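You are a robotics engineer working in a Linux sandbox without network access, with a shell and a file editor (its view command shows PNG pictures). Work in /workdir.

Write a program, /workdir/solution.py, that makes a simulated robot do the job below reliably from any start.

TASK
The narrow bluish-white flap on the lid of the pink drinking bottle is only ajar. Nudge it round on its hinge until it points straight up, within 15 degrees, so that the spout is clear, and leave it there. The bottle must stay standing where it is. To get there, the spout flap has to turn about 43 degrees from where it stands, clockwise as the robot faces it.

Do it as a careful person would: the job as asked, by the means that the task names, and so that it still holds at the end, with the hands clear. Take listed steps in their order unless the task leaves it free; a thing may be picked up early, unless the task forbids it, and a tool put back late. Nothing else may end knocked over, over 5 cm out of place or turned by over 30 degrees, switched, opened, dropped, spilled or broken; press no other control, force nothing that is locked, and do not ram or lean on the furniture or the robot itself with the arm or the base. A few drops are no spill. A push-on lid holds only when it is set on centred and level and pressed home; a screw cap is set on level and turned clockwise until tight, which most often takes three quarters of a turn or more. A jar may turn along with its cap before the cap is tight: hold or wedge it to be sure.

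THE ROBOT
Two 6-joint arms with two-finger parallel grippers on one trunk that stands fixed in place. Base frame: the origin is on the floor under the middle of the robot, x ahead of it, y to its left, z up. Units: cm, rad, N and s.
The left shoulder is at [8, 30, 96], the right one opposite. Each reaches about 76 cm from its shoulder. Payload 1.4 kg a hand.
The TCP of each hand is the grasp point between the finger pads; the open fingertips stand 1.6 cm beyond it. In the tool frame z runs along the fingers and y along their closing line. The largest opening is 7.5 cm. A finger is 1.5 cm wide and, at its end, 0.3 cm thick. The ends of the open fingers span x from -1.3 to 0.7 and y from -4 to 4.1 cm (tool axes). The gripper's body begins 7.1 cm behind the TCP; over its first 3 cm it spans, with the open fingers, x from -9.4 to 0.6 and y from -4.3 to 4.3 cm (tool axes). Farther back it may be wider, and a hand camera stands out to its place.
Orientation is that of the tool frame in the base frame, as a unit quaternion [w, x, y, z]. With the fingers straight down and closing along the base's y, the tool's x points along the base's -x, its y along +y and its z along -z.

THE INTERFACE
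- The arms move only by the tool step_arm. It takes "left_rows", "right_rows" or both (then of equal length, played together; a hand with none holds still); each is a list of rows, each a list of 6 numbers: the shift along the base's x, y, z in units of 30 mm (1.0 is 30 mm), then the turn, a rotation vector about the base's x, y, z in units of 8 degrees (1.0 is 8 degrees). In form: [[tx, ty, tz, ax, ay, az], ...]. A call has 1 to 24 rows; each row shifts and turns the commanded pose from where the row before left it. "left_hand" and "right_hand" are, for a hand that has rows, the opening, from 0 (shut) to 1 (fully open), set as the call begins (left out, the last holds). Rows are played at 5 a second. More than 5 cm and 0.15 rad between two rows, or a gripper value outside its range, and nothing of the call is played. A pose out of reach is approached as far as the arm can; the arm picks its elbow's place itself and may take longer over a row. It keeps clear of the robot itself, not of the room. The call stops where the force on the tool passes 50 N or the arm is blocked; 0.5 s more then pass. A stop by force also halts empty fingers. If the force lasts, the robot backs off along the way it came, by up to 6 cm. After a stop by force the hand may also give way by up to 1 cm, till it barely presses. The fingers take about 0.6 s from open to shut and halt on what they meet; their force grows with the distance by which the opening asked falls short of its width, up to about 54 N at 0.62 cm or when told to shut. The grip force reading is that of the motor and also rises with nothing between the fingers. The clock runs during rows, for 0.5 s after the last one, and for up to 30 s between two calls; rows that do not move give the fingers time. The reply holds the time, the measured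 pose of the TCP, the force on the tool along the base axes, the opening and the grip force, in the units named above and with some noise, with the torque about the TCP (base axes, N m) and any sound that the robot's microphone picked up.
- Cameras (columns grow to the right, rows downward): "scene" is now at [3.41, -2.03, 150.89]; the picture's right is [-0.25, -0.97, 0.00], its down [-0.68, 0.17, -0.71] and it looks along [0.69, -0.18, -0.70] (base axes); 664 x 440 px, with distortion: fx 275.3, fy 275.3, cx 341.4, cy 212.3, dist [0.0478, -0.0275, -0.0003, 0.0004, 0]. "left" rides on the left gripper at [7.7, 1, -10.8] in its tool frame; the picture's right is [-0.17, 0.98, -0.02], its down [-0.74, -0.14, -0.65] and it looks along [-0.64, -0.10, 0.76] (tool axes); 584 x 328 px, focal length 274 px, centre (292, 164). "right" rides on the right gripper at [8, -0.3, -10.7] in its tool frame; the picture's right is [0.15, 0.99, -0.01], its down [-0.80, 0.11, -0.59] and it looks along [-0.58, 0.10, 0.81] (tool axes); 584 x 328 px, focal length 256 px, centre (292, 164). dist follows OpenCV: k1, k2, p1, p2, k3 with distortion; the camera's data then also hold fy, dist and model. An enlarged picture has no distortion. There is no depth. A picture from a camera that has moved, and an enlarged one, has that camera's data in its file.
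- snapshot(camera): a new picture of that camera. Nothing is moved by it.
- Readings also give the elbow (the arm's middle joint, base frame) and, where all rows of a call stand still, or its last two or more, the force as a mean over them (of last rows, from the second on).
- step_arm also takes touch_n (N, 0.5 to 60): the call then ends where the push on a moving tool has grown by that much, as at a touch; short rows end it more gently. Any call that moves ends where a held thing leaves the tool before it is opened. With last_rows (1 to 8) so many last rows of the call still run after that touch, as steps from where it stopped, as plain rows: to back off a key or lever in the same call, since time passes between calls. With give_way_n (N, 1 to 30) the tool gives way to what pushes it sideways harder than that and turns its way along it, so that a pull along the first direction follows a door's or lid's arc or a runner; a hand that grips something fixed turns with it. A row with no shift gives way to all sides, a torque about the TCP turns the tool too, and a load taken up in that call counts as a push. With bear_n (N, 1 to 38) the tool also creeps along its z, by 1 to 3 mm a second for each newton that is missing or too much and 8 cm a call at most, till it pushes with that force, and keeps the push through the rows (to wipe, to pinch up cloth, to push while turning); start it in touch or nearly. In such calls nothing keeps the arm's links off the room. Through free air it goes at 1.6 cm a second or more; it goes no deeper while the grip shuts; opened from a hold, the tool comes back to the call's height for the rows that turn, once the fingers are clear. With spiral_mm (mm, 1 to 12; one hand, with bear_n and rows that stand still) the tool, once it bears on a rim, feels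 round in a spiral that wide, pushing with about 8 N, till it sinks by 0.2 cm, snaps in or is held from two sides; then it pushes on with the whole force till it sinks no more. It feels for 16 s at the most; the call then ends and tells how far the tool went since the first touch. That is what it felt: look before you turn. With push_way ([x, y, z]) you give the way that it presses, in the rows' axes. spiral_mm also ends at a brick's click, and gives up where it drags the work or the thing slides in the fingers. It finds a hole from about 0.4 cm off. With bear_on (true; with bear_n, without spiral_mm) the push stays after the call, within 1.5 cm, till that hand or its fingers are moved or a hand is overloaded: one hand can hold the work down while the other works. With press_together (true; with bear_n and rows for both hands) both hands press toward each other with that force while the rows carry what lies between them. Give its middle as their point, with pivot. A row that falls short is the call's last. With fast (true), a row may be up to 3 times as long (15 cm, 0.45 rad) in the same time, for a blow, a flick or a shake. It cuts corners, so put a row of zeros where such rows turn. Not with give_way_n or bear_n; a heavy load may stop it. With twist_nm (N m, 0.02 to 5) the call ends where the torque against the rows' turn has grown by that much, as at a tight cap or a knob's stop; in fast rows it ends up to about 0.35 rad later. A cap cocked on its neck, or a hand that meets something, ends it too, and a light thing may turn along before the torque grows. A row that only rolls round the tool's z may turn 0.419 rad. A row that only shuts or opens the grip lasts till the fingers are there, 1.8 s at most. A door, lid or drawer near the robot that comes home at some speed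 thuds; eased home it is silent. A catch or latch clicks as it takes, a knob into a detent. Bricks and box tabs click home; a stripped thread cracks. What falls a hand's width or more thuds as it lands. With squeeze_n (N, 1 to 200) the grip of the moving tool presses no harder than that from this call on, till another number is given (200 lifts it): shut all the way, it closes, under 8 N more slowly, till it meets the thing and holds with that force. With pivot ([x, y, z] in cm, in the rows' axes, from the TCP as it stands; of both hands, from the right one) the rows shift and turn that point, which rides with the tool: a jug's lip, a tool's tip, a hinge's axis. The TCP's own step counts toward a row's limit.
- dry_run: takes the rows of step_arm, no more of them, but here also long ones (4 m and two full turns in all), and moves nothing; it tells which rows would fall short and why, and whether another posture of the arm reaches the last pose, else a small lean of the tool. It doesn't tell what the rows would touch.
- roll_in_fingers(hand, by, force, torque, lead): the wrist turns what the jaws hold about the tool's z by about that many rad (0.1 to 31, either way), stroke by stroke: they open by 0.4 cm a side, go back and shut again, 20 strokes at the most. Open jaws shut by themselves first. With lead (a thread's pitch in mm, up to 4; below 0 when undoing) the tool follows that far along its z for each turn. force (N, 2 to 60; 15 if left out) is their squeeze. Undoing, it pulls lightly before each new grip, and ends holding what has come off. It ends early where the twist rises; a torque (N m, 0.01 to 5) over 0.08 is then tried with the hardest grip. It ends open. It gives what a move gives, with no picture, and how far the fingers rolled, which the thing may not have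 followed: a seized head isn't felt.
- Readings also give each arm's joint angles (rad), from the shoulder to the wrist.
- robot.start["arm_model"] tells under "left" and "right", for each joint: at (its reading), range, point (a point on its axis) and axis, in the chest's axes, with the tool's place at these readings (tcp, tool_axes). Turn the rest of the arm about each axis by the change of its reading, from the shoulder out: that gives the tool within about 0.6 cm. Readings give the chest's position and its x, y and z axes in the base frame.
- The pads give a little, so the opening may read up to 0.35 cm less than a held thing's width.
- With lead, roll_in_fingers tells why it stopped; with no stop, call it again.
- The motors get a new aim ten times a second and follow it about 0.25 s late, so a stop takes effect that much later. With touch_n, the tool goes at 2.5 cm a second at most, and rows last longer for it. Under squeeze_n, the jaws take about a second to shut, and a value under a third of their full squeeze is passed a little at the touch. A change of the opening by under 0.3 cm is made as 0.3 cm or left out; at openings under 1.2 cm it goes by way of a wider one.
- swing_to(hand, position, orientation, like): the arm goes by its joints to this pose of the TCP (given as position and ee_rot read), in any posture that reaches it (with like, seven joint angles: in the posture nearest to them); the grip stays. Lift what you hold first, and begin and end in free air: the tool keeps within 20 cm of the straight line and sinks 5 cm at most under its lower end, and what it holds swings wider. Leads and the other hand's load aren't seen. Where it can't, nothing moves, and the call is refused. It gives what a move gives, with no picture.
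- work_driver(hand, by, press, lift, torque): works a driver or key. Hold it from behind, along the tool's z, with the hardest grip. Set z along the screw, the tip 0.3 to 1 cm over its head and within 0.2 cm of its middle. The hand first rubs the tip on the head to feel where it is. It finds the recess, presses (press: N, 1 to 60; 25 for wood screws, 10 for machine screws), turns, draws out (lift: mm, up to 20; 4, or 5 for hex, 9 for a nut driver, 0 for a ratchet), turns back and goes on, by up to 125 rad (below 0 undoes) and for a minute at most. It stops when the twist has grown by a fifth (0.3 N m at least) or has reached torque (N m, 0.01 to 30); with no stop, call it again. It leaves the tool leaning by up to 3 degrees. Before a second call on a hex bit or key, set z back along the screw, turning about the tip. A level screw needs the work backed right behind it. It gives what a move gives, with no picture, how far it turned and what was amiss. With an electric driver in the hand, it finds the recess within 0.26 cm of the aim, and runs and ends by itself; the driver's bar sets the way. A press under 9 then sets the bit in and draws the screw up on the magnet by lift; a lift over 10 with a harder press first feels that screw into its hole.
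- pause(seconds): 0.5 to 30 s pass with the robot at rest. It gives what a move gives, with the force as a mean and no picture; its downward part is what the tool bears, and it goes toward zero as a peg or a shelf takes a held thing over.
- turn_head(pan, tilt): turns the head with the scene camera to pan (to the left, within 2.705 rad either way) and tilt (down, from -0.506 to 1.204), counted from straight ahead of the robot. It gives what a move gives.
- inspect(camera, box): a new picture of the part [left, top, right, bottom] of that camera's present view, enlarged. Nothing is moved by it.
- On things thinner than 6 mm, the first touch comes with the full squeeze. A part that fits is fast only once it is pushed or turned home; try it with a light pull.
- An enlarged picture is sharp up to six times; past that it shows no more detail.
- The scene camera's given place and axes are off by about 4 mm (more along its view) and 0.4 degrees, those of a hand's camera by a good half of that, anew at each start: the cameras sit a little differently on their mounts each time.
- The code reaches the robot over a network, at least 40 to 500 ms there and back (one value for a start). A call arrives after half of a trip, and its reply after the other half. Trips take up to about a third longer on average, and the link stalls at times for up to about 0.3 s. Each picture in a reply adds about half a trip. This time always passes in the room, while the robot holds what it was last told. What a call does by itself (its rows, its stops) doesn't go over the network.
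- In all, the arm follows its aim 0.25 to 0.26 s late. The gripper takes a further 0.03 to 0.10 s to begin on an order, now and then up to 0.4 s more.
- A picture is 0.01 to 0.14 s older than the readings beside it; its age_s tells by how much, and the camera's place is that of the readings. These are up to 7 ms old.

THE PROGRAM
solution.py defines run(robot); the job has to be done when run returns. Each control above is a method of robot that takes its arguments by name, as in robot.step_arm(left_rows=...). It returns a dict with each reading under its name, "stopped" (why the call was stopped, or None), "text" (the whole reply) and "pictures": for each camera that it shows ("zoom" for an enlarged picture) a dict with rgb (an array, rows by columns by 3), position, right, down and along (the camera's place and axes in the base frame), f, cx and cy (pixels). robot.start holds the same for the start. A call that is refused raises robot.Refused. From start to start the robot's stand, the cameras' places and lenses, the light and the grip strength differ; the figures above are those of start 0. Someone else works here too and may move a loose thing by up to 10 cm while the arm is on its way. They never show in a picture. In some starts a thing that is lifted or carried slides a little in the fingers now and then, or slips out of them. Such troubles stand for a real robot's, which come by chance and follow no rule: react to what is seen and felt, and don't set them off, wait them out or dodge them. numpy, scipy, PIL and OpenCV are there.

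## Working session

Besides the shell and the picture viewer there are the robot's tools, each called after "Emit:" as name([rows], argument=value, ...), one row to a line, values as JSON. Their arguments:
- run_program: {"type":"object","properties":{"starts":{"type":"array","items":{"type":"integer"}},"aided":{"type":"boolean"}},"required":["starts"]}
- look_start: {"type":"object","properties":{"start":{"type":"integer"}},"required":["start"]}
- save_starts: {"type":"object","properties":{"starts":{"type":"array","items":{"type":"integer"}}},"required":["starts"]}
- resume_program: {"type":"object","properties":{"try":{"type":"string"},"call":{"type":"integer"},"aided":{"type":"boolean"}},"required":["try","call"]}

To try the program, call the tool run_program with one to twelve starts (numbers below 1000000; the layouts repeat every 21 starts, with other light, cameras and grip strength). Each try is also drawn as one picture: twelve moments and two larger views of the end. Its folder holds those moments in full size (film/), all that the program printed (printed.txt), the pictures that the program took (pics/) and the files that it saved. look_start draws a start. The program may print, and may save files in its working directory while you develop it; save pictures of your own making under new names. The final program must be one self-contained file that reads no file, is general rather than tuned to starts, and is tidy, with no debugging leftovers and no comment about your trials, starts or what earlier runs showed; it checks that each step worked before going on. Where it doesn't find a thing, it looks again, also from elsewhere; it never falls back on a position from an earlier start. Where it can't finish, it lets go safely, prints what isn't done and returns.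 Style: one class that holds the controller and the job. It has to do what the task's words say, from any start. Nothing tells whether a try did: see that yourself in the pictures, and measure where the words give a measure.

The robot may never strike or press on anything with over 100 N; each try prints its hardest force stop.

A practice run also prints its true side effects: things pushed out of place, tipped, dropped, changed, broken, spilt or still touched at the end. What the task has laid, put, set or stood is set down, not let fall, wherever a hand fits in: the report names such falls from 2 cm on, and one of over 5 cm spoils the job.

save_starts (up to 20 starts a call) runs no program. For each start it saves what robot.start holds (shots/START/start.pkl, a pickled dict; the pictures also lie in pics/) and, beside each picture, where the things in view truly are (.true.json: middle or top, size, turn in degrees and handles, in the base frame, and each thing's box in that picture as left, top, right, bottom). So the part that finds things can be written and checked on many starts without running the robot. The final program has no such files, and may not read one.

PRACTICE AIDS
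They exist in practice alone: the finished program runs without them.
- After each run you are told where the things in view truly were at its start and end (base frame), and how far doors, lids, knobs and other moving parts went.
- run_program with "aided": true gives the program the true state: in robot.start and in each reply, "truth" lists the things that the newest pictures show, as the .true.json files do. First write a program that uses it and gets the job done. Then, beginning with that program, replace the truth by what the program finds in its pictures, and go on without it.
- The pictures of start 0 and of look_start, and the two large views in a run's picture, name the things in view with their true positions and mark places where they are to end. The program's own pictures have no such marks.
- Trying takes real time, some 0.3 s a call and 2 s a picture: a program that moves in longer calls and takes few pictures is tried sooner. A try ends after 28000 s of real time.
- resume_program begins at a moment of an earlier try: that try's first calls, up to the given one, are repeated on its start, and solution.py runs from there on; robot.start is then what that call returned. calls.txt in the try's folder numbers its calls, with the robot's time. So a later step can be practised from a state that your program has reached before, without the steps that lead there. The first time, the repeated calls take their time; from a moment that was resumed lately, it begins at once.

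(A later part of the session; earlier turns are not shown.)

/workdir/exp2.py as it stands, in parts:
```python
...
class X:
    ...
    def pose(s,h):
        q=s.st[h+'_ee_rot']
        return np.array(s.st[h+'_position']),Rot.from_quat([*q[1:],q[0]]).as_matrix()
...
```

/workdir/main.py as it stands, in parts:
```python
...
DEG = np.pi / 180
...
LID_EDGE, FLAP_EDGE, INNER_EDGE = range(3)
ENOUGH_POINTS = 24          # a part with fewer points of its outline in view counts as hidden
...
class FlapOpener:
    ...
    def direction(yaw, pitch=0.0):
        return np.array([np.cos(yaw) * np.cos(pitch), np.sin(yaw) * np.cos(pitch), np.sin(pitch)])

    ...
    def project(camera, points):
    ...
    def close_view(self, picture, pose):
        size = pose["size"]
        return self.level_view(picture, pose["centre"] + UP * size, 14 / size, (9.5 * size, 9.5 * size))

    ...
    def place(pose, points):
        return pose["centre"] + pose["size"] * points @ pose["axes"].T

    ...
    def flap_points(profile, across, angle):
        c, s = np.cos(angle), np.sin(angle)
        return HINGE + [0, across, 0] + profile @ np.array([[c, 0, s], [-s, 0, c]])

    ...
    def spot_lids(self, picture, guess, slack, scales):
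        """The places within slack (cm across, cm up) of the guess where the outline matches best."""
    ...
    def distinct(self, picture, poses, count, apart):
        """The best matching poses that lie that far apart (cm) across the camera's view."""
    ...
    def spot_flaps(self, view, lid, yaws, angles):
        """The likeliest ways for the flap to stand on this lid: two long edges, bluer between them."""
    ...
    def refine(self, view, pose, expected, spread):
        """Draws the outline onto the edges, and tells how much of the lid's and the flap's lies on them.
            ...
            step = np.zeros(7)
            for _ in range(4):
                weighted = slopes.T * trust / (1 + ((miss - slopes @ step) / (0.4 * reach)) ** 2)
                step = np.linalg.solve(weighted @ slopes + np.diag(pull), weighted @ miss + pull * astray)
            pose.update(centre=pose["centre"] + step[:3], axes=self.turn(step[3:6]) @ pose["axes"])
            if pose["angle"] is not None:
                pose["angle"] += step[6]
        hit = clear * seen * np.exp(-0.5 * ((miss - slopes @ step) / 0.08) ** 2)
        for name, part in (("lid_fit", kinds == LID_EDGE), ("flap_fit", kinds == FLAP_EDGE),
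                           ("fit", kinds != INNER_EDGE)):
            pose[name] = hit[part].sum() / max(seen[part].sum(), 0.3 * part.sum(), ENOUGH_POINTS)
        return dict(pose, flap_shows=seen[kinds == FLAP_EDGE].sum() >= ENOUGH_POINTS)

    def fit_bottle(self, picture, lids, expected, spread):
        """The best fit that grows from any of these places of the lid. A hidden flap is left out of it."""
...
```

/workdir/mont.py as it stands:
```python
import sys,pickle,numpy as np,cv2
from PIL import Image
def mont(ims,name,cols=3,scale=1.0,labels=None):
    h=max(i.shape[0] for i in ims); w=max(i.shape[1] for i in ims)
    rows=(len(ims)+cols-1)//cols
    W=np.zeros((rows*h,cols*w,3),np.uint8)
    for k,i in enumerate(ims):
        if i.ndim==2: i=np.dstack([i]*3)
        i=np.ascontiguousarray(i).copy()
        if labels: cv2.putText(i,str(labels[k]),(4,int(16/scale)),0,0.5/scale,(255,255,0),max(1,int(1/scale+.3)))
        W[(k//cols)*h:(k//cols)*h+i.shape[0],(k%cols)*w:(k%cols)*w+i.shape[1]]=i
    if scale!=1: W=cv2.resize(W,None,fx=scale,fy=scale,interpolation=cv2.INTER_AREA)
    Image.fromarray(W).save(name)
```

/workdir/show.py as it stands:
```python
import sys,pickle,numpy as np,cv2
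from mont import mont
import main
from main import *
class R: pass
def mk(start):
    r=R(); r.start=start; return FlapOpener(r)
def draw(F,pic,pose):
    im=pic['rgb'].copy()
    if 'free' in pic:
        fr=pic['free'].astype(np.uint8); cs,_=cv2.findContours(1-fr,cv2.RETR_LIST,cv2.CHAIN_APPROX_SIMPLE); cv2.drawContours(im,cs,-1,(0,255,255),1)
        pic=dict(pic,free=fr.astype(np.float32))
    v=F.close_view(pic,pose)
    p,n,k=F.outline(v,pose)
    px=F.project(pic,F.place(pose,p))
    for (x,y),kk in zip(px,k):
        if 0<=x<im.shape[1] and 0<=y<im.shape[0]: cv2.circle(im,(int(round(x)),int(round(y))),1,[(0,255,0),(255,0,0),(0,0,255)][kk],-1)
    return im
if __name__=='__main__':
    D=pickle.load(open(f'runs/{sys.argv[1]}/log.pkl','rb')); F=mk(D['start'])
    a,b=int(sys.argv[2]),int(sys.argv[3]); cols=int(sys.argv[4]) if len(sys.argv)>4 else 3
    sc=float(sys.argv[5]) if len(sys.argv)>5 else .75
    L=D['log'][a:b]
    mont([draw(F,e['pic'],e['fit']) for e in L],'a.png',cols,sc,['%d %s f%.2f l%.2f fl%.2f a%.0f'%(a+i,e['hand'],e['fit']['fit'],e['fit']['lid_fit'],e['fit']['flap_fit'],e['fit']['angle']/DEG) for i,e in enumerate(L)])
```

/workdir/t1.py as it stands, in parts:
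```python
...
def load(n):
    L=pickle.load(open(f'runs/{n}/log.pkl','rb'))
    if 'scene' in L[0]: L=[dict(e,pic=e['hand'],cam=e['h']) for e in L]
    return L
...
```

Emit:
run_program(starts=[8,9,12,13,15,16], aided=true)

```text
start 8: the program ran to its end; ended at 57 s after 43 calls; force stops 0; side effects: none; picture: runs/014_start8/film.png
truly, at the start (base frame, cm): spout flap middle [74.7, 0.5, 93.5], turned to 40.0 degrees (shut 0.0, open 130.0); caution label middle [49.0, 34.0, 72.2], turned 35.0 degrees; price label middle [51.1, 31.0, 72.2], turned 35.0 degrees; caution label middle [52.6, 36.5, 72.2], turned 35.0 degrees; label backing card middle [53.7, 35.1, 72.2], turned 35.0 degrees; price label middle [54.7, 33.6, 72.2], turned 35.0 degrees; caution label middle [56.3, 39.1, 72.2], turned 35.0 degrees; brown pine cone middle [50.4, 47.4, 73.8], turned -168.0 degrees; misprinted price label middle [58.3, 36.1, 72.2], turned 35.0 degrees; twine ball middle [48.6, 54.7, 74.0], turned 12.0 degrees; birch log middle [52.7, 53.8, 74.0], turned 13.0 degrees; boxwood sprig middle [57.0, 52.1, 73.8], turned 103.0 degrees; birch log middle [54.8, 54.4, 74.0], turned 13.0 degrees; part-filled gift tray middle [56.9, 53.9, 74.1], turned 13.0 degrees; brown pine cone middle [52.8, 57.6, 73.8], turned 92.0 degrees; white bauble middle [64.0, 57.9, 74.2], turned -167.0 degrees
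truly, at the end (base frame, cm): spout flap middle [74.8, -2.4, 94.4], turned to 92.5 degrees (shut 0.0, open 130.0); price label middle [51.1, 31.0, 72.2], turned 35.0 degrees; caution label middle [49.0, 34.0, 72.2], turned 35.0 degrees; price label middle [54.7, 33.6, 72.2], turned 35.0 degrees; label backing card middle [53.7, 35.1, 72.2], turned 35.0 degrees; caution label middle [52.6, 36.5, 72.2], turned 35.0 degrees; misprinted price label middle [58.3, 36.1, 72.2], turned 35.0 degrees; pink bottle lid middle [74.7, 0.5, 82.5], turned 4.0 degrees; brown pine cone middle [50.4, 47.4, 73.8], turned -168.0 degrees
truly, parts that move: spout flap turns from 0 (shut) to 130 (open) degrees: 40 at the start, 40 to 92.5 on the way, 92.5 at the end
inject offset [ 0.1 -2.1  0. ] after look 2
Drawing back to look again: the bottle is no longer where it was.
Done: the flap stands at 92 degrees and the hands are clear.
left skew -20 pitch -7 ov 0.9 spare 2.2 cost -2.7 | size 0.877/0.890 moved 0.1 minfit 0.71 0.62 maxerr 0.82

start 9: the program ran to its end; ended at 83 s after 59 calls; force stops 0; side effects: none; picture: runs/014_start9/film.png
truly, at the start (base frame, cm): spout flap middle [71.0, -4.2, 94.7], turned to 40.0 degrees (shut 0.0, open 130.0); price label middle [54.0, 30.4, 73.2], turned 1.0 degrees; caution label middle [54.0, 34.1, 73.2], turned 1.0 degrees; price label middle [58.5, 30.4, 73.2], turned 1.0 degrees; label backing card middle [58.5, 32.3, 73.1], turned 1.0 degrees; caution label middle [58.4, 34.1, 73.2], turned 1.0 degrees; brown pine cone middle [54.2, 45.5, 74.8], turned -166.0 degrees; misprinted price label middle [63.0, 30.5, 73.2], turned 1.0 degrees; caution label middle [62.9, 34.2, 73.2], turned 1.0 degrees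; twine ball middle [52.1, 52.7, 74.9], turned 13.0 degrees; birch log middle [56.3, 52.0, 74.9], turned 14.0 degrees; boxwood sprig middle [60.8, 50.4, 74.8], turned 104.0 degrees; birch log middle [58.4, 52.7, 74.9], turned 14.0 degrees; brown pine cone middle [56.3, 55.9, 74.8], turned 94.0 degrees; part-filled gift tray middle [60.6, 52.2, 75.0], turned 14.0 degrees; pink wrist strap middle [71.5, -9.0, 81.4], its own corners [[70.7, -8.7, 88.2], [72.2, -8.5, 88.2], [72.1, -8.1, 88.0], [70.7, -8.2, 88.0]], 18% lying open
truly, at the end (base frame, cm): spout flap middle [70.8, -7.3, 95.7], turned to 93.1 degrees (shut 0.0, open 130.0); price label middle [54.0, 30.4, 73.2], turned 1.0 degrees; caution label middle [54.0, 34.1, 73.2], turned 1.0 degrees; price label middle [58.5, 30.4, 73.2], turned 1.0 degrees; pink bottle lid middle [71.1, -4.3, 83.6], turned -4.0 degrees; label backing card middle [58.5, 32.3, 73.1], turned 1.0 degrees; caution label middle [58.4, 34.1, 73.2], turned 1.0 degrees; pink wrist strap middle [71.5, -9.0, 81.3], its own corners [[70.7, -8.7, 88.2], [72.1, -8.6, 88.2], [72.1, -8.1, 88.0], [70.7, -8.2, 88.0]], 18% lying open; misprinted price label middle [63.0, 30.5, 73.2], turned 1.0 degrees; pink drinking bottle middle [71.1, -4.3, 81.9], turned -4.0 degrees; caution label middle [62.9, 34.2, 73.2], turned 1.0 degrees; brown pine cone middle [54.2, 45.5, 74.8], turned -166.0 degrees
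truly, parts that move: spout flap turns from 0 (shut) to 130 (open) degrees: 40 at the start, 40 to 93.1 on the way, 93.1 at the end
inject pan 1.01
inject offset [ 2.8 -4.6  0. ] after look 1
Drawing back to look again: the bottle is no longer where it was.
Done: the flap stands at 93 degrees and the hands are clear.
left skew -16 pitch -12 ov 0.9 spare 3.0 cost -3.0 | size 0.884/0.905 moved 0.1 minfit 0.59 0.43 maxerr 0.43

start 12: the program ran to its end; ended at 61 s after 41 calls; force stops 0; side effects: none; picture: runs/014_start12/film.png
truly, at the start (base frame, cm): spout flap middle [74.6, -8.3, 99.6], turned to 44.3 degrees (shut 0.0, open 130.0); price label middle [58.8, 28.4, 76.6], turned -8.0 degrees; caution label middle [59.4, 32.3, 76.6], turned -8.0 degrees; price label middle [63.5, 27.7, 76.6], turned -8.0 degrees; label backing card middle [63.8, 29.7, 76.6], turned -8.0 degrees; caution label middle [64.0, 31.6, 76.6], turned -8.0 degrees; twine ball middle [57.3, 50.0, 78.5], turned -4.0 degrees; birch log middle [61.2, 47.9, 78.5], turned -3.0 degrees; misprinted price label middle [68.2, 27.1, 76.6], turned -8.0 degrees; caution label middle [68.7, 30.9, 76.6], turned -8.0 degrees; part-filled gift tray middle [65.7, 46.9, 78.6], turned -3.0 degrees; brown pine cone middle [62.5, 51.9, 78.3], turned 77.0 degrees; pink wrist strap middle [75.1, -13.1, 85.3], its own corners [[74.3, -12.8, 92.5], [75.8, -12.7, 92.5], [75.8, -12.2, 92.3], [74.2, -12.3, 92.3]], 18% lying open; pink drinking bottle middle [74.7, -8.2, 85.9], turned -5.0 degrees; pink bottle lid middle [74.7, -8.2, 87.6], turned -5.0 degrees
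truly, at the end (base frame, cm): spout flap middle [74.4, -11.2, 100.5], turned to 90.5 degrees (shut 0.0, open 130.0); price label middle [58.8, 28.4, 76.6], turned -8.0 degrees; caution label middle [59.4, 32.3, 76.6], turned -8.0 degrees; price label middle [63.5, 27.7, 76.6], turned -8.0 degrees; label backing card middle [63.8, 29.7, 76.6], turned -8.0 degrees; caution label middle [64.0, 31.6, 76.6], turned -8.0 degrees; twine ball middle [57.3, 50.0, 78.5], turned -4.0 degrees; birch log middle [61.2, 47.9, 78.5], turned -3.0 degrees; boxwood sprig middle [65.3, 45.0, 78.3], turned 87.0 degrees; misprinted price label middle [68.2, 27.1, 76.6], turned -8.0 degrees; birch log middle [63.6, 48.0, 78.5], turned -3.0 degrees; caution label middle [68.7, 30.9, 76.6], turned -8.0 degrees; brown pine cone middle [62.5, 51.9, 78.3], turned 77.0 degrees; part-filled gift tray middle [65.7, 46.9, 78.6], turned -3.0 degrees; pink bottle lid middle [74.7, -8.2, 87.6], turned -5.0 degrees; pink wrist strap middle [75.1, -13.1, 85.3], its own corners [[74.3, -12.8, 92.5], [75.8, -12.7, 92.5], [75.8, -12.2, 92.3], [74.2, -12.3, 92.3]], 17% lying open
truly, parts that move: spout flap turns from 0 (shut) to 130 (open) degrees: 44.3 at the start, 44.3 to 90.5 on the way, 90.5 at the end
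inject offset [1.5 5.2 0. ] after look 2
Drawing back to look again: the hand camera does not show the bottle where it was.
Done: the flap stands at 90 degrees and the hands are clear.
right skew 13 pitch -2 ov 0.9 spare 1.9 cost -1.3 | size 0.959/0.941 moved 0.1 minfit 0.31 0.33 maxerr 0.48

start 13: the program ran to its end; ended at 100 s after 66 calls; force stops 0; side effects: none; picture: runs/014_start13/film.png
truly, at the start (base frame, cm): spout flap middle [71.4, -9.4, 94.5], turned to 40.0 degrees (shut 0.0, open 130.0); caution label middle [52.5, 22.5, 73.0], turned 45.0 degrees; brown pine cone middle [54.0, 39.9, 74.7], turned 162.0 degrees; caution label middle [55.6, 25.6, 73.0], turned 45.0 degrees; label backing card middle [56.9, 24.3, 73.0], turned 45.0 degrees; price label middle [55.1, 19.9, 73.0], turned 45.0 degrees; caution label middle [58.8, 28.8, 73.0], turned 45.0 degrees; price label middle [58.2, 23.0, 73.0], turned 45.0 degrees; misprinted price label middle [61.4, 26.2, 73.0], turned 45.0 degrees; twine ball middle [56.1, 47.1, 74.8], turned -19.0 degrees; boxwood sprig middle [62.2, 40.6, 74.6], turned 72.0 degrees; part-filled gift tray middle [63.0, 42.2, 74.9], turned -18.0 degrees; white bauble middle [71.2, 41.9, 75.1], turned 162.0 degrees; pink wrist strap middle [71.8, -14.1, 81.2], its own corners [[71.0, -13.8, 88.0], [72.5, -13.7, 88.0], [72.4, -13.2, 87.8], [71.0, -13.3, 87.8]], 18% lying open; pink bottle lid middle [71.4, -9.5, 83.4], turned -4.0 degrees; pink drinking bottle middle [71.4, -9.5, 81.8], turned -4.0 degrees
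truly, at the end (base frame, cm): spout flap middle [70.9, -11.8, 95.5], turned to 94.4 degrees (shut 0.0, open 130.0); caution label middle [52.5, 22.5, 73.0], turned 45.0 degrees; price label middle [55.1, 19.9, 73.0], turned 45.0 degrees; caution label middle [55.6, 25.6, 73.0], turned 45.0 degrees; label backing card middle [56.9, 24.3, 73.0], turned 45.0 degrees; price label middle [58.2, 23.0, 73.0], turned 45.0 degrees; pink bottle lid middle [72.0, -8.9, 83.4], turned -20.0 degrees; caution label middle [58.8, 28.8, 73.0], turned 45.0 degrees; misprinted price label middle [61.4, 26.2, 73.0], turned 45.0 degrees; pink wrist strap middle [71.1, -13.5, 81.2], its own corners [[70.4, -13.0, 88.0], [71.9, -13.3, 88.0], [71.9, -12.8, 87.8], [70.5, -12.6, 87.8]], 18% lying open; pink drinking bottle middle [72.0, -8.9, 81.8], turned -20.0 degrees
truly, parts that move: spout flap turns from 0 (shut) to 130 (open) degrees: 40 at the start, 18.3 to 94.4 on the way, 94.4 at the end
inject offset [ 3.8 -0.9  0. ] after look 3
Drawing back to look again: the hand camera does not show the bottle where it was.
Done: the flap stands at 94 degrees and the hands are clear.
left skew -10 pitch 3 ov 0.9 spare 1.9 cost -1.4 | size 0.891/0.892 moved 0.7 minfit 0.44 0.15 maxerr 0.92

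start 15: the program ran to its end; ended at 93 s after 58 calls; force stops 0; side effects: none; picture: runs/014_start15/film.png
truly, at the start (base frame, cm): spout flap middle [70.2, -9.8, 90.8], turned to 40.0 degrees (shut 0.0, open 130.0); brown pine cone middle [53.2, 36.0, 71.7], turned -174.0 degrees; caution label middle [51.8, 21.1, 70.2], turned 48.0 degrees; caution label middle [54.7, 24.3, 70.2], turned 48.0 degrees; twine ball middle [52.2, 43.2, 71.8], turned 5.0 degrees; label backing card middle [56.0, 23.1, 70.1], turned 48.0 degrees; caution label middle [57.5, 27.4, 70.2], turned 48.0 degrees; price label middle [54.4, 18.7, 70.2], turned 48.0 degrees; price label middle [57.3, 21.9, 70.2], turned 48.0 degrees; boxwood sprig middle [60.1, 39.8, 71.7], turned 96.0 degrees; misprinted price label middle [60.1, 25.0, 70.2], turned 48.0 degrees; brown pine cone middle [56.6, 45.6, 71.7], turned 86.0 degrees; part-filled gift tray middle [60.2, 41.6, 72.0], turned 6.0 degrees; pink wrist strap middle [70.6, -14.4, 78.0], its own corners [[69.9, -14.1, 84.5], [71.3, -13.9, 84.5], [71.2, -13.5, 84.3], [69.8, -13.6, 84.3]], 18% lying open; pink bottle lid middle [70.3, -9.9, 80.1], turned -4.0 degrees; pink drinking bottle middle [70.3, -9.9, 78.5], turned -4.0 degrees
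truly, at the end (base frame, cm): spout flap middle [70.0, -12.6, 91.7], turned to 91.5 degrees (shut 0.0, open 130.0); brown pine cone middle [53.2, 36.0, 71.7], turned -174.0 degrees; caution label middle [51.8, 21.1, 70.2], turned 48.0 degrees; twine ball middle [52.2, 43.2, 71.8], turned 5.0 degrees; caution label middle [54.7, 24.3, 70.2], turned 48.0 degrees; label backing card middle [56.0, 23.1, 70.1], turned 48.0 degrees; caution label middle [57.5, 27.4, 70.2], turned 48.0 degrees; price label middle [54.4, 18.7, 70.2], turned 48.0 degrees; price label middle [57.3, 21.9, 70.2], turned 48.0 degrees; birch log middle [58.1, 42.3, 71.8], turned 6.0 degrees; boxwood sprig middle [60.1, 39.8, 71.7], turned 96.0 degrees; brown pine cone middle [56.6, 45.6, 71.7], turned 86.0 degrees; misprinted price label middle [60.1, 25.0, 70.2], turned 48.0 degrees; pink bottle lid middle [70.2, -9.9, 80.1], turned -4.0 degrees; part-filled gift tray middle [60.2, 41.6, 72.0], turned 6.0 degrees; pink wrist strap middle [70.6, -14.3, 78.0], its own corners [[69.9, -14.0, 84.5], [71.3, -13.9, 84.5], [71.2, -13.4, 84.3], [69.8, -13.6, 84.3]], 18% lying open
truly, parts that move: spout flap turns from 0 (shut) to 130 (open) degrees: 40 at the start, 40 to 91.5 on the way, 91.5 at the end
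inject pan 1.31
inject offset [-8.3  4.2  0. ] after look 1
Drawing back to look again: the bottle is no longer where it was.
Done: the flap stands at 91 degrees and the hands are clear.
right skew -0 pitch -12 ov 0.9 spare 4.4 cost -2.5 | size 0.857/0.861 moved 0.1 minfit 0.55 0.40 maxerr 0.53

start 16: the program ran to its end; ended at 62 s after 44 calls; force stops 0; side effects: none; picture: runs/014_start16/film.png
truly, at the start (base frame, cm): spout flap middle [70.2, 4.5, 92.3], turned to 40.0 degrees (shut 0.0, open 130.0); price label middle [51.4, 37.7, 71.1], turned -17.0 degrees; caution label middle [52.5, 41.2, 71.1], turned -17.0 degrees; price label middle [55.6, 36.4, 71.1], turned -17.0 degrees; label backing card middle [56.2, 38.2, 71.1], turned -17.0 degrees; caution label middle [56.7, 39.9, 71.1], turned -17.0 degrees; brown pine cone middle [45.9, 50.8, 72.7], turned -177.0 degrees; misprinted price label middle [59.9, 35.2, 71.1], turned -17.0 degrees; caution label middle [60.9, 38.6, 71.1], turned -17.0 degrees; boxwood sprig middle [53.2, 54.3, 72.7], turned 93.0 degrees; birch log middle [49.2, 56.7, 72.8], turned 3.0 degrees; twine ball middle [45.3, 58.3, 72.9], turned 2.0 degrees; birch log middle [51.4, 57.0, 72.8], turned 3.0 degrees; part-filled gift tray middle [53.5, 56.1, 73.0], turned 3.0 degrees; brown pine cone middle [50.0, 60.4, 72.7], turned 83.0 degrees; white bauble middle [61.1, 58.7, 73.1], turned -177.0 degrees
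truly, at the end (base frame, cm): spout flap middle [70.5, 1.6, 93.3], turned to 91.1 degrees (shut 0.0, open 130.0); pink bottle lid middle [70.3, 4.4, 81.4], turned 5.0 degrees; price label middle [51.4, 37.7, 71.1], turned -17.0 degrees; price label middle [55.6, 36.4, 71.1], turned -17.0 degrees; caution label middle [52.5, 41.2, 71.1], turned -17.0 degrees; label backing card middle [56.2, 38.2, 71.1], turned -17.0 degrees; misprinted price label middle [59.9, 35.2, 71.1], turned -17.0 degrees; pink drinking bottle middle [70.3, 4.4, 79.8], turned 5.0 degrees; caution label middle [56.7, 39.9, 71.1], turned -17.0 degrees; caution label middle [60.9, 38.6, 71.1], turned -17.0 degrees; brown pine cone middle [45.9, 50.8, 72.7], turned -177.0 degrees
truly, parts that move: spout flap turns from 0 (shut) to 130 (open) degrees: 40 at the start, 40 to 91.1 on the way, 91.1 at the end
inject pan -0.74
inject offset [-8.4  3.9  0. ] after look 2
Drawing back to look again: the hand camera does not show the bottle where it was.
Done: the flap stands at 91 degrees and the hands are clear.
left skew -21 pitch -12 ov 0.9 spare 6.4 cost -2.9 | size 0.885/0.887 moved 0.0 minfit 0.31 0.31 maxerr 0.25
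```

```bash
cd /workdir && cut -c1-140 runs/014_start13/log.txt | sed -n 5,100p
```

```text
   head fit 0.74 lid 0.86 flap 0.66 ang 40.6 true 40.0 moved 0.0 dyaw -1.1
stance right skew 5 pitch -12 ov 0.9 spare 1.8 cost 0.7
t 9.6 right [ 47.78 -17.19  92.48] err [ 0.23 -0.13 -0.24]
   head fit 0.75 lid 0.86 flap 0.67 ang 40.6 true 40.0 moved 0.0 dyaw -1.3
   hand fit 0.79 lid 0.78 flap 0.79 ang 39.2 true 40.0 moved 0.0 dyaw -2.3
      size 0.926 (0.902) shift [1.1  0.11 0.57] twist [-0.7 -1.4  1. ] tcp [-10.76  23.11   2.1 ]
stance right skew -0 pitch -12 ov 0.9 spare 2.1 cost -2.5
stance right skew -0 pitch -12 ov 0.9 spare 2.1 cost -2.5
t 14.1 right [54.94 -3.   90.14] err [0.18 0.1  0.35]
   hand fit 0.60 lid 0.76 flap 0.47 ang 40.0 true 40.0 moved 0.0 dyaw -1.5
      size 0.925 (0.902) shift [0.26 0.84 0.28] twist [0.1 0.  0.1] tcp [ 4.96 18.34 -0.03]
t 16.8 right [60.76 -4.26 90.43] err [ 0.1  -0.25  0.09]
   hand fit 0.69 lid 0.85 flap 0.54 ang 41.0 true 40.0 moved 0.0 dyaw -1.1
      size 0.922 (0.902) shift [0.3  1.21 0.12] twist [ 0.2 -1.3 -0.2] tcp [ 4.33 12.28 -0.31]
INJECT [ 3.79 -0.86  0.  ]
stance right skew 16 pitch -7 ov 0.9 spare 2.2 cost -1.7
t 21.4 right [68.82 -7.97 94.24] err [0.15 0.14 0.35]
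   hand fit 0.46 lid 0.33 flap 0.55 ang 41.3 true 40.0 moved 0.0 dyaw -1.2
      size 0.916 (0.902) shift [ 0.22  0.11 -0.25] twist [-0.3 -1.4 -0.2] tcp [1.24 7.21 3.  ]
t 23.9 right [70.87 -6.43 95.  ] err [-0.02  0.09 -0.35]
   hand fit 0.51 lid 0.42 flap 0.58 ang 44.1 true 40.0 moved 0.0 dyaw -1.3
      size 0.913 (0.902) shift [ 0.16 -0.26 -0.28] twist [-0.6 -0.8 -0.1] tcp [2.55 5.26 2.83]
t 26.3 right [73.09 -6.03 95.47] err [-0.02 -0.06  0.13]
   hand fit 0.51 lid 0.50 flap 0.52 ang 45.4 true 40.0 moved 0.0 dyaw -1.3
      size 0.912 (0.893) shift [ 0.14  0.21 -0.23] twist [-0.7 -0.4 -0. ] tcp [3.49 3.06 3.76]
t 28.7 right [75.47 -6.14 95.6 ] err [0.08 0.22 0.25]
   hand fit 0.53 lid 0.58 flap 0.47 ang 47.1 true 38.8 moved 0.1 dyaw 14.0
      size 0.905 (0.901) shift [ 1.08 -0.21  0.53] twist [-0.5 -0.7 -0. ] tcp [ 3.6  -0.92  4.33]
t 31.8 right [73.86 -6.87 95.39] err [-0.03 -0.23 -0.89]
t 34.1 right [73.73 -8.15 96.17] err [0.1  0.06 0.33]
   hand fit 0.56 lid 0.84 flap 0.26 ang 58.4 true 18.3 moved 0.6 dyaw 14.1
      size 0.898 (0.904) shift [ 1.41 -0.57  1.4 ] twist [-0.1 -0.5 -0.1] tcp [ 0.96 -0.37  5.39]
t 37.5 right [ 72.57 -10.13  96.3 ] err [-0.03 -0.11 -0.18]
   hand fit 0.55 lid 0.77 flap 0.26 ang 70.5 true 18.3 moved 0.6 dyaw 14.0
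      size 0.893 (0.904) shift [ 1.48 -0.09  1.91] twist [-0.3 -0.7 -0.1] tcp [-0.81  0.27  5.2 ]
t 40.2 right [ 72.02 -11.34  96.41] err [-0.04  0.02  0.01]
   hand fit 0.58 lid 0.87 flap 0.27 ang 81.3 true 18.3 moved 0.6 dyaw 14.0
      size 0.890 (0.904) shift [1.53 0.31 2.2 ] twist [-0.6 -0.9 -0. ] tcp [-1.53  0.46  5.59]
t 42.9 right [ 71.67 -12.27  96.39] err [0.05 0.03 0.01]
   hand fit 0.44 lid 0.82 flap 0.15 ang 97.9 true 18.3 moved 0.6 dyaw 14.1
t 45.7 right [ 71.92 -10.31  96.4 ] err [0.02 0.03 0.47]
t 47.8 right [ 63.09 -11.91  97.37] err [-0.11  0.15 -0.16]
t 51.0 right [ 37.41 -20.25 101.01] err [ 0.23 -0.2   0.73]
   head fit 0.69 lid 0.88 flap 0.55 ang 20.2 true 18.3 moved 0.6 dyaw -1.4
stance left skew -4 pitch -2 ov 0.9 spare 1.8 cost 0.9
t 55.0 left [48.06  5.74 94.87] err [ 0.31  0.31 -0.01]
   head fit 0.73 lid 0.87 flap 0.61 ang 20.5 true 18.3 moved 0.6 dyaw -1.1
   hand fit 0.71 lid 0.83 flap 0.62 ang 19.7 true 18.3 moved 0.6 dyaw 0.6
      size 0.888 (0.904) shift [0.46 1.25 0.19] twist [ 1.6  1.1 -1.7] tcp [ 6.52 26.35  2.11]
stance left skew -4 pitch -2 ov 0.9 spare 1.6 cost -1.7
stance left skew -4 pitch -2 ov 0.9 spare 1.6 cost -1.7
t 58.9 left [56.15  2.02 92.75] err [ 0.18 -0.04  0.28]
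   hand fit 0.67 lid 0.81 flap 0.54 ang 19.8 true 18.3 moved 0.6 dyaw 1.2
      size 0.889 (0.904) shift [0.16 0.84 0.45] twist [ 2.   2.1 -2.3] tcp [ 5.06 17.69  0.62]
t 61.5 left [60.97  0.3  92.5 ] err [-0.1   0.02  0.  ]
   hand fit 0.69 lid 0.81 flap 0.57 ang 19.7 true 18.3 moved 0.6 dyaw 1.4
      size 0.890 (0.904) shift [0.04 0.78 0.38] twist [ 2.1  2.2 -2.5] tcp [ 5.03 12.99  0.06]
stance left skew -10 pitch 3 ov 0.9 spare 1.9 cost -1.4
t 64.9 left [65.69 -0.88 93.46] err [ 0.14 -0.09  0.01]
   hand fit 0.72 lid 0.86 flap 0.54 ang 20.4 true 18.3 moved 0.6 dyaw 1.3
      size 0.890 (0.904) shift [0.06 0.46 0.23] twist [ 2.1  2.4 -2.4] tcp [5.31 7.76 0.87]
t 67.3 left [67.81 -1.81 93.7 ] err [ 0.02 -0.03  0.06]
   hand fit 0.76 lid 0.84 flap 0.64 ang 20.2 true 18.3 moved 0.6 dyaw 1.2
      size 0.890 (0.904) shift [-0.    0.36  0.21] twist [ 2.3  2.6 -2.3] tcp [5.1  5.6  1.14]
t 69.7 left [70.02 -2.99 93.71] err [-0.06 -0.2   0.12]
   hand fit 0.83 lid 0.85 flap 0.85 ang 19.8 true 18.3 moved 0.6 dyaw 1.1
      size 0.890 (0.904) shift [0.06 0.57 0.14] twist [ 2.6  2.8 -2.2] tcp [4.83 3.14 1.14]
t 72.0 left [72.09 -4.48 93.79] err [0.04 0.08 0.06]
   hand fit 0.84 lid 0.82 flap 0.82 ang 19.8 true 18.3 moved 0.6 dyaw 1.1
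      size 0.890 (0.904) shift [-0.06  0.54  0.01] twist [ 2.7  2.8 -2.2] tcp [4.4  0.77 1.03]
t 74.2 left [71.89 -5.28 93.92] err [-0.03  0.01 -0.15]
t 76.2 left [71.83 -5.43 95.15] err [ 0.12 -0.05 -0.51]
   hand fit 0.84 lid 0.83 flap 0.83 ang 23.7 true 21.3 moved 0.6 dyaw 1.0
      size 0.890 (0.893) shift [-0.11  0.58 -0.19] twist [ 2.7  2.6 -2.2] tcp [3.35 0.62 1.61]
t 79.1 left [71.71 -5.94 96.44] err [0.1  0.05 0.21]
   hand fit 0.84 lid 0.87 flap 0.87 ang 36.9 true 34.9 moved 0.7 dyaw 1.0
      size 0.890 (0.890) shift [-0.08  0.5  -0.24] twist [ 2.8  2.7 -2.1] tcp [2.85 0.55 3.58]
t 81.6 left [71.28 -6.9  97.37] err [0.08 0.12 0.13]
   hand fit 0.81 lid 0.85 flap 0.72 ang 48.0 true 46.5 moved 0.7 dyaw 0.9
      size 0.890 (0.897) shift [-0.11  0.53 -0.28] twist [ 2.8  2.8 -2.1] tcp [1.87 0.7  4.4 ]
t 84.2 left [70.91 -7.98 97.62] err [-0.16 -0.17  0.16]
   hand fit 0.81 lid 0.86 flap 0.71 ang 59.9 true 59.3 moved 0.7 dyaw 1.0
      size 0.890 (0.886) shift [-0.06  0.6  -0.18] twist [ 2.6  2.9 -2.1] tcp [0.45 0.77 4.79]
t 86.9 left [70.41 -9.28 98.09] err [-0.01  0.1   0.04]
   hand fit 0.87 lid 0.89 flap 0.82 ang 70.2 true 71.6 moved 0.7 dyaw 1.0
      size 0.890 (0.887) shift [-0.08  0.65 -0.23] twist [ 2.6  3.  -2.1] tcp [-0.6   0.77  5.1 ]
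t 89.3 left [ 70.15 -10.08  98.43] err [0.11 0.02 0.03]
   hand fit 0.84 lid 0.88 flap 0.77 ang 80.4 true 82.4 moved 0.7 dyaw 1.0
      size 0.890 (0.886) shift [-0.09  0.73 -0.25] twist [ 2.4  3.2 -2.1] tcp [-1.4   0.64  5.42]
t 91.6 left [ 69.91 -10.85  98.53] err [-0.05 -0.02  0.07]
   hand fit 0.70 lid 0.87 flap 0.41 ang 91.5 true 93.2 moved 0.7 dyaw 1.0
      size 0.891 (0.892) shift [-0.08  0.79 -0.22] twist [ 2.2  3.  -2.1] tcp [-2.24  0.75  5.6 ]
t 94.2 left [70.51 -9.19 98.6 ] err [-0.05 -0.   -0.83]
t 96.2 left [62.76 -4.53 98.27] err [ 0.18 -0.03  0.23]
t 99.9 left [ 34.23  13.49 101.01] err [-0.16  0.1   0.63]
   head fit 0.82 lid 0.79 flap 0.84 ang 94.3 true 94.4 moved 0.7 dyaw -0.7
```

```bash
cd /workdir && cat > stats.py <<'EOF'
from show import *
import os
H=[];K=[]
for n in sorted(os.listdir('runs')):
    if n<sys.argv[1] or not os.path.exists(f'runs/{n}/log.pkl'): continue
    D=pickle.load(open(f'runs/{n}/log.pkl','rb'))
    h=[e for e in D['log'] if e['hand']]; k=[e for e in D['log'] if not e['hand']]
    print(n.ljust(13),'L',' '.join('%2d'%(100*e['fit']['lid_fit']) for e in h[:14]).ljust(42),'F',' '.join('%2d'%(100*e['fit']['flap_fit']) for e in h[:14]).ljust(42),'head',' '.join('%d/%d'%(100*e['fit']['lid_fit'],100*e['fit']['flap_fit']) for e in k if e['fit']['fit']>0.48))
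EOF
python stats.py 011
```

```text
011_start0    L 85 87 88  0 81 80 75 91 86 91 90           F 47 48 47 59 73 75 62 66 58 60 67           head 85/67 85/67 75/86
011_start14   L 84 84 83 82 84 85 86 83 87 85 84 83        F 72 79 82 80 80 77 78 75 81 79 80 79        head 89/70 88/72 87/80
011_start17   L 83 86 83 83 80 90 86 89 87 89 87           F 69 73 78 75 75 73 76 71 75 84 89           head 87/75 87/76 84/71
011_start3    L 70 79 79 84 80 79 77 41 72 84 87           F 62 62 71 72 75 70  0 46 27 78 83           head 57/44 84/85 85/83 78/74
011_start4    L 71 72 77 82 80 83 86 85 82 79 84 89        F 81 57 47 62 69 61 65 72 84 87 85 81        head 87/66 90/68 85/80
011_start52   L 75 61 69 78 92 89 86 89 84 78 80           F 74 79 62 64 57 66 75 71 80 86 89           head 78/82 78/80 82/80
012_start1    L 83 84 84 82 83 83 83 85 84 85 85           F 58 71 71 73 69 71 76 77 75 82 81           head 85/75 85/75 86/76
012_start104  L 80 81 82 86 85 83 87 93 91 86 92 90        F 53 56 61 55 56 68 75 69 69 79 82 81        head 89/72 86/73 82/79
012_start2    L 82 83 84 85 86 86 87 93 85 90 90 90        F 57 70 72 75 74 78 78 76 77 79 79 84        head 87/67 89/66 76/84
012_start209  L 86 85 87 87 89 86 84 88 88 83 86 86        F 58 56 64 60 55 66 72 61 62 73 79 84        head 87/70 86/71 88/77
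012_start25   L 73 79 81 87 90 87 84 90 89 85 88 88        F 81 71 73 71 73 79 82 80 80 82 77 83        head 87/70 88/71 88/74
012_start5    L 82 82 81 84 82 86 82 88 92 88 90 89        F 48 52 62 57 59 61 69 66 60 67 77 81        head 91/67 91/65 89/77
012_start7    L 79 78 83 87 90 87 82 88 84 82 80           F 82 81 77 81 70 70 74 85 71 70 66           head 85/66 87/67 86/74
012_start74   L 74 82 86 87 88 87 84 88 89 92 90 82        F 81 66 68 75 82 83 84 82 84 73 73 72        head 87/73 85/75 82/76
013_start21   L 88 85 84 89 89 90 89 90 89 88 87 77 81 82  F 43 63 56 60 63 63 62 76 77 78 80 83 86 87  head 85/65 81/69 74/80 67/82 77/85
013_start23   L 84 83 85 89 90 94 91 92 93 91 94 89 89 73  F 56 74 72 77 79 78 86 79 78 89 88 82 77 80  head 87/69 87/68 82/76 83/78 78/78
013_start27   L 79 73 82 82 88 83 84 76 79 87 81 81 70 70  F 50 74 77 77 74 78 74 76 79 76 75 64 59 68  head 77/72 81/72 78/74 76/78 73/74 77/78
013_start32   L 76 83 85 89 85 95 91 90 90 88 89 85 73 71  F 81 74 65 74 75 73 78 84 85 84 84 81 74 76  head 88/70 84/74 82/75 84/76 84/75
014_start12   L 75 84 27 77 78 81 83 90 89 85 88 85 86 84  F 77 81 33 79 84 83 67 69 75 76 76 72 72 69  head 86/71 88/74 86/76 87/72 86/78
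014_start13   L 77 76 85 32 41 49 58 83 76 87 82 82 80 81  F 79 47 54 55 57 52 47 25 25 26 15 61 54 56  head 86/65 86/67 87/54 87/61 79/83
014_start15   L 72 61 66 66 74 76 76 73 78 83 82 89 85 84  F 78 49 80 58 40 41 45 46 50 75 68 73 80 78  head 87/72 81/72 86/69 86/69 87/73
014_start16   L 77 80 30 79 77 77 77 77 77 83 82 81 87 84  F 68 74 30 67 76 76 76 77 77 73 77 74 79 78  head 88/69 86/70 91/69 91/65 83/86
014_start8    L 82 86 85 86 81 82 88 78 81 77 82 85 90 91  F 62 73 76 62 76 74 81 87 89 89 87 85 81 85  head 85/69 88/71 90/69 89/69 86/71
014_start9    L 79 83 82 81 87 86 85 86 89 93 91 84 84     F 43 44 58 56 56 64 65 67 71 65 72 79 81     head 87/67 86/67 89/67 89/65 90/66 87/75
```

```bash
cd /workdir && cat > s2.py <<'EOF'
from show import *
ims=[];lab=[]
for a in sys.argv[1:]:
    n,i=a.split(':'); D=pickle.load(open(f'runs/{n}/log.pkl','rb')); F=mk(D['start'])
    for j in i.split(','):
        e=D['log'][int(j)]; ims.append(draw(F,e['pic'],e['fit'])); lab.append('%s:%s f%.2f l%.2f fl%.2f a%.0f'%(n,j,e['fit']['fit'],e['fit']['lid_fit'],e['fit']['flap_fit'],e['fit']['angle']/DEG))
mont(ims,'a.png',3,.7,lab)
EOF
python s2.py 011_start3:0,1 011_start0:5 014_start15:9,10 014_start13:5; head -8 runs/011_start3/log.txt | tail -4; grep head runs/014_start15/log.txt
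```

```text
   head fit 0.52 lid 0.57 flap 0.44 ang 12.5 true 40.0 moved 0.0 dyaw 160.9
   head fit 0.41 lid 0.33 flap 0.46 ang 16.0 true 40.0 moved 0.0 dyaw 169.8
   head fit 0.85 lid 0.84 flap 0.85 ang 44.1 true 40.0 moved 0.0 dyaw -2.8
stance right skew 15 pitch -2 ov 0.9 spare 2.4 cost 1.8
   head fit 0.35 lid 0.26 flap 0.42 ang 35.3 true 40.0 moved 0.0 dyaw 86.0
   head fit 0.42 lid 0.34 flap 0.49 ang 43.9 true 40.0 moved 0.0 dyaw -178.5
   head fit 0.38 lid 0.33 flap 0.42 ang 140.5 true 40.0 moved 0.0 dyaw -41.6
   head fit 0.33 lid 0.30 flap 0.38 ang 62.8 true 40.0 moved 0.0 dyaw -145.3
   head fit 0.39 lid 0.23 flap 0.51 ang 28.2 true 40.0 moved 0.0 dyaw -179.9
   head fit 0.34 lid 0.27 flap 0.42 ang 47.7 true 40.0 moved 0.0 dyaw 161.1
   head fit 0.35 lid 0.23 flap 0.44 ang 27.5 true 40.0 moved 0.0 dyaw 172.3
   head fit 0.39 lid 0.38 flap 0.40 ang 129.7 true 40.0 moved 0.0 dyaw -67.4
   head fit 0.29 lid 0.20 flap 0.41 ang 70.8 true 40.0 moved 0.0 dyaw -148.5
   head fit 0.41 lid 0.36 flap 0.44 ang 92.7 true 40.0 moved 0.0 dyaw 78.0
   head fit 0.39 lid 0.34 flap 0.42 ang 90.1 true 40.0 moved 0.0 dyaw 78.3
   head fit 0.38 lid 0.21 flap 0.50 ang 28.6 true 40.0 moved 0.0 dyaw 179.3
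   head fit 0.79 lid 0.87 flap 0.73 ang 40.2 true 40.0 moved 0.0 dyaw -2.1
   head fit 0.76 lid 0.82 flap 0.72 ang 40.3 true 40.0 moved 0.0 dyaw -2.3
   head fit 0.77 lid 0.86 flap 0.70 ang 40.2 true 40.0 moved 0.0 dyaw -2.1
   head fit 0.77 lid 0.86 flap 0.69 ang 40.2 true 40.0 moved 0.0 dyaw -2.4
   head fit 0.80 lid 0.88 flap 0.74 ang 90.9 true 91.5 moved 0.0 dyaw 3.2
```

View /workdir/a.png

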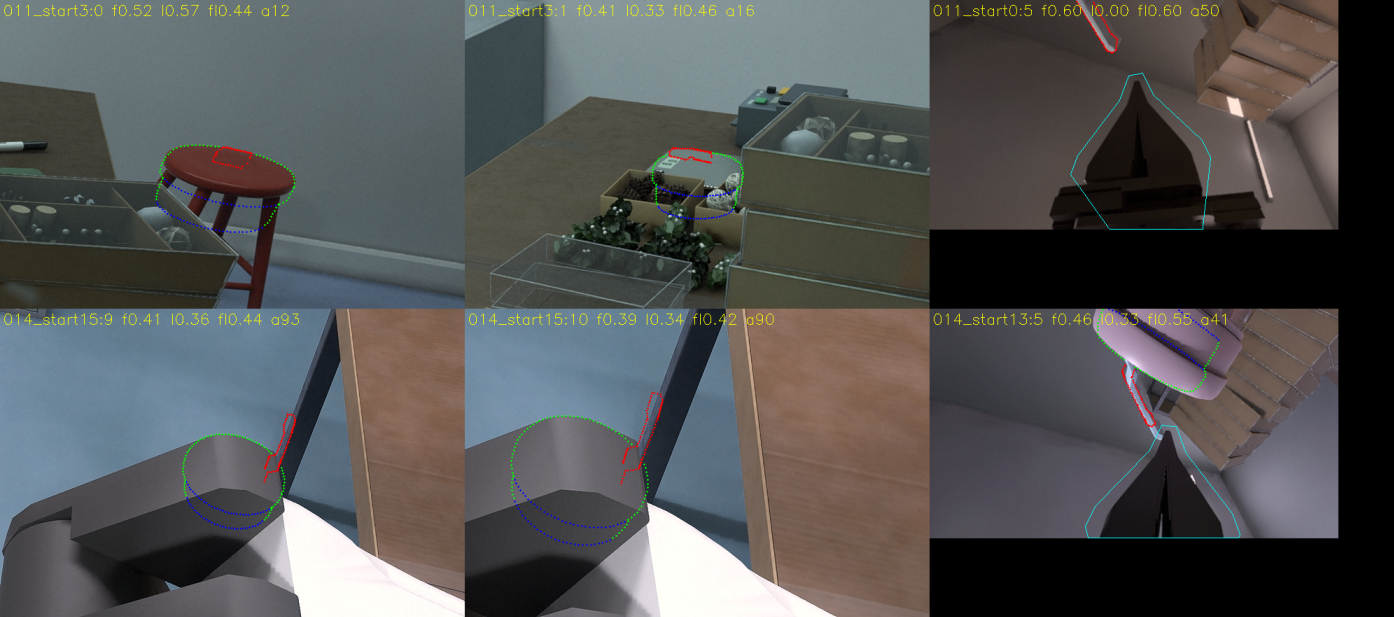

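```bash
cd /workdir && cp main.py main_v1.py && python - <<'EOF'
s=open('main.py').read()
def rep(a,b):
    global s
    assert s.count(a)==1,(s.count(a),a)
    s=s.replace(a,b)
rep('''        for name, part in (("lid_fit", kinds == LID_EDGE), ("flap_fit", kinds == FLAP_EDGE),
                           ("fit", kinds != INNER_EDGE)):
            pose[name] = hit[part].sum() / max(seen[part].sum(), 0.3 * part.sum(), ENOUGH_POINTS)
        return dict(pose, flap_shows=seen[kinds == FLAP_EDGE].sum() >= ENOUGH_POINTS)
''','''        for name, part in (("lid_", kinds == LID_EDGE), ("flap_", kinds == FLAP_EDGE), ("", kinds != INNER_EDGE)):
            enough = max(0.3 * part.sum(), ENOUGH_POINTS)
            pose[name + "shows"] = seen[part].sum() >= enough
            pose[name + "fit"] = hit[part].sum() / max(seen[part].sum(), enough)
        return pose
''')
open('main.py','w').write(s)
EOF
cat > t5.py <<'EOF'
from show import *
import os
from multiprocessing import Pool
cv2.setNumThreads(1)
def go(n):
    D=pickle.load(open(f'runs/{n}/log.pkl','rb')); F=mk(D['start']); o=[]; fl=[]; rng=np.random.default_rng(1)
    for i,e in enumerate(D['log']):
        f=e['fit']
        if not e['hand'] or not e['T'] or f['lid_fit']<.6 or abs(f['angle']-e['T']['angle'])>.12: continue
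        slack=e['spread'][1]/0.015
        pic=dict(e['pic'],free=e['pic']['free'].astype(np.float32))
        v=F.close_view(pic,f)
        t=F.refine(v,f,e['expected'],e['spread'])
        angs=np.arange(5,135,2)*DEG; angs=angs[abs(angs-f['angle'])>.2]
        w=min(2*e['spread'][2],np.pi)
        c=[F.refine(v,p,e['expected'],e['spread']) for p in F.spot_flaps(v,t,np.arange(-w,w,min(4*DEG,w)),angs)]
        c=[p for p in c if abs(p['angle']-f['angle'])>.12]
        if c and t['flap_shows']:
            b=max(c,key=lambda p:p['lid_fit']+p['flap_fit'])
            fl.append((t['flap_fit'],b['flap_fit'],t['lid_fit']+t['flap_fit']-b['lid_fit']-b['flap_fit'],(b['angle']-f['angle'])/DEG,slack,n,i))
        if slack>3 or i%2: continue
        d=F.direction(rng.uniform(0,6.28))*rng.uniform(1,6)
        ex=dict(e['expected'],centre=f['centre']+d)
        lids=F.spot_lids(pic,ex,(slack,slack),1.04**np.arange(-2,3))
        p=F.fit_bottle(pic,[ex]+F.distinct(pic,lids,3,.8),ex,e['spread'])
        o.append((np.linalg.norm(d),np.linalg.norm(p['centre']-f['centre']),p['fit'],p['lid_fit'],p['flap_fit'],p['lid_shows']))
    return o,fl
if __name__=='__main__':
    with Pool(2) as P: R=P.map(go,[n for n in sorted(os.listdir('runs')) if n>=sys.argv[1]])
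    O=np.array(sum([r[0] for r in R],[])); FL=sum([r[1] for r in R],[])
    np.set_printoptions(precision=2,suppress=True,linewidth=200)
    for lo,hi in ((0,.4),(.4,.8),(.8,1.5),(1.5,2.5),(2.5,20)):
        m=(O[:,1]>=lo)&(O[:,1]<hi); print('err',lo,hi,m.sum(),'lid q',np.quantile(O[m,3],[0,.5,.9,1]),'fit q',np.quantile(O[m,2],[0,.5,.9,1]))
    FL.sort(key=lambda r:r[2]); print(len(FL))
    for r in FL[:10]: print(np.array(r[:5]),r[5:])
    print('false flap q',np.quantile([r[1] for r in FL],[.5,.9,.99,1]),'true q',np.quantile([r[0] for r in FL],[0,.01,.1,.5]))
EOF
OMP_NUM_THREADS=1 python t5.py 011
```

```text
err 0 0.4 29 lid q [0.73 0.83 0.89 0.9 ] fit q [0.67 0.79 0.84 0.86]
err 0.4 0.8 5 lid q [0.6  0.67 0.83 0.94] fit q [0.59 0.72 0.77 0.79]
err 0.8 1.5 5 lid q [0.56 0.58 0.6  0.61] fit q [0.52 0.54 0.67 0.7 ]
err 1.5 2.5 35 lid q [0.12 0.46 0.61 0.66] fit q [0.18 0.38 0.58 0.65]
err 2.5 20 64 lid q [0.   0.33 0.57 0.79] fit q [0.04 0.27 0.48 0.65]
296
[ 0.38  0.32 -0.04  8.21  4.  ] ('014_start13', 3)
[ 0.34  0.35 -0.02  7.04  1.5 ] ('014_start15', 21)
[0.33 0.32 0.   7.79 4.  ] ('014_start13', 16)
[0.37 0.36 0.03 8.72 2.5 ] ('013_start32', 4)
[ 0.39  0.34  0.05 11.81  2.5 ] ('014_start15', 20)
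[ 0.46  0.37  0.06 10.11  1.5 ] ('014_start15', 23)
[0.41 0.34 0.08 8.76 2.5 ] ('011_start4', 4)
[0.55 0.4  0.11 7.32 1.5 ] ('013_start32', 7)
[ 0.44  0.18  0.12 -9.84  4.  ] ('014_start15', 15)
[ 0.44  0.33  0.13 10.63  4.  ] ('013_start21', 3)
false flap q [0.23 0.34 0.46 0.54] true q [0.33 0.38 0.53 0.74]
```

```bash
cd /workdir && cat > s3.py <<'EOF'
from show import *
ims=[];lab=[];raw=[]
for a in sys.argv[1:]:
    n,i=a.split(':'); D=pickle.load(open(f'runs/{n}/log.pkl','rb')); F=mk(D['start'])
    for j in i.split(','):
        e=D['log'][int(j)]; f=e['fit']; pic=e['pic']
        c=F.project(pic,F.place(f,F.flap_points(np.array([[4.,0.3]]),0,f['angle'])))[0]
        d=np.linalg.norm(f['centre']-pic['position']); r=5.5*pic['f']/d; k=170/r
        M=np.array([[k,0,170-k*c[0]],[0,k,170-k*c[1]]])
        p2=dict(pic,rgb=cv2.warpAffine(pic['rgb'],M,(340,340),flags=cv2.INTER_CUBIC),f=pic['f']*k,cx=(pic['cx']-.5)*k+M[0,2]+.5,cy=(pic['cy']-.5)*k+M[1,2]+.5); p2.pop('free',0); p2.pop('fy',0)
        raw.append(p2['rgb']); ims.append(draw(F,p2,f)); lab.append('%s:%s fl%.2f a%.0f/%.0f'%(n,j,f['flap_fit'],f['angle']/DEG,e['T']['angle']/DEG))
mont(raw+ims,'a.png',len(ims),1,lab+lab)
EOF
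python s3.py 014_start15:21 014_start13:3 013_start21:2 014_start9:15 2>&1 || python s3.py 014_start15:21 014_start13:3 013_start21:2 011_start4:4
```

```text
(no output)
```

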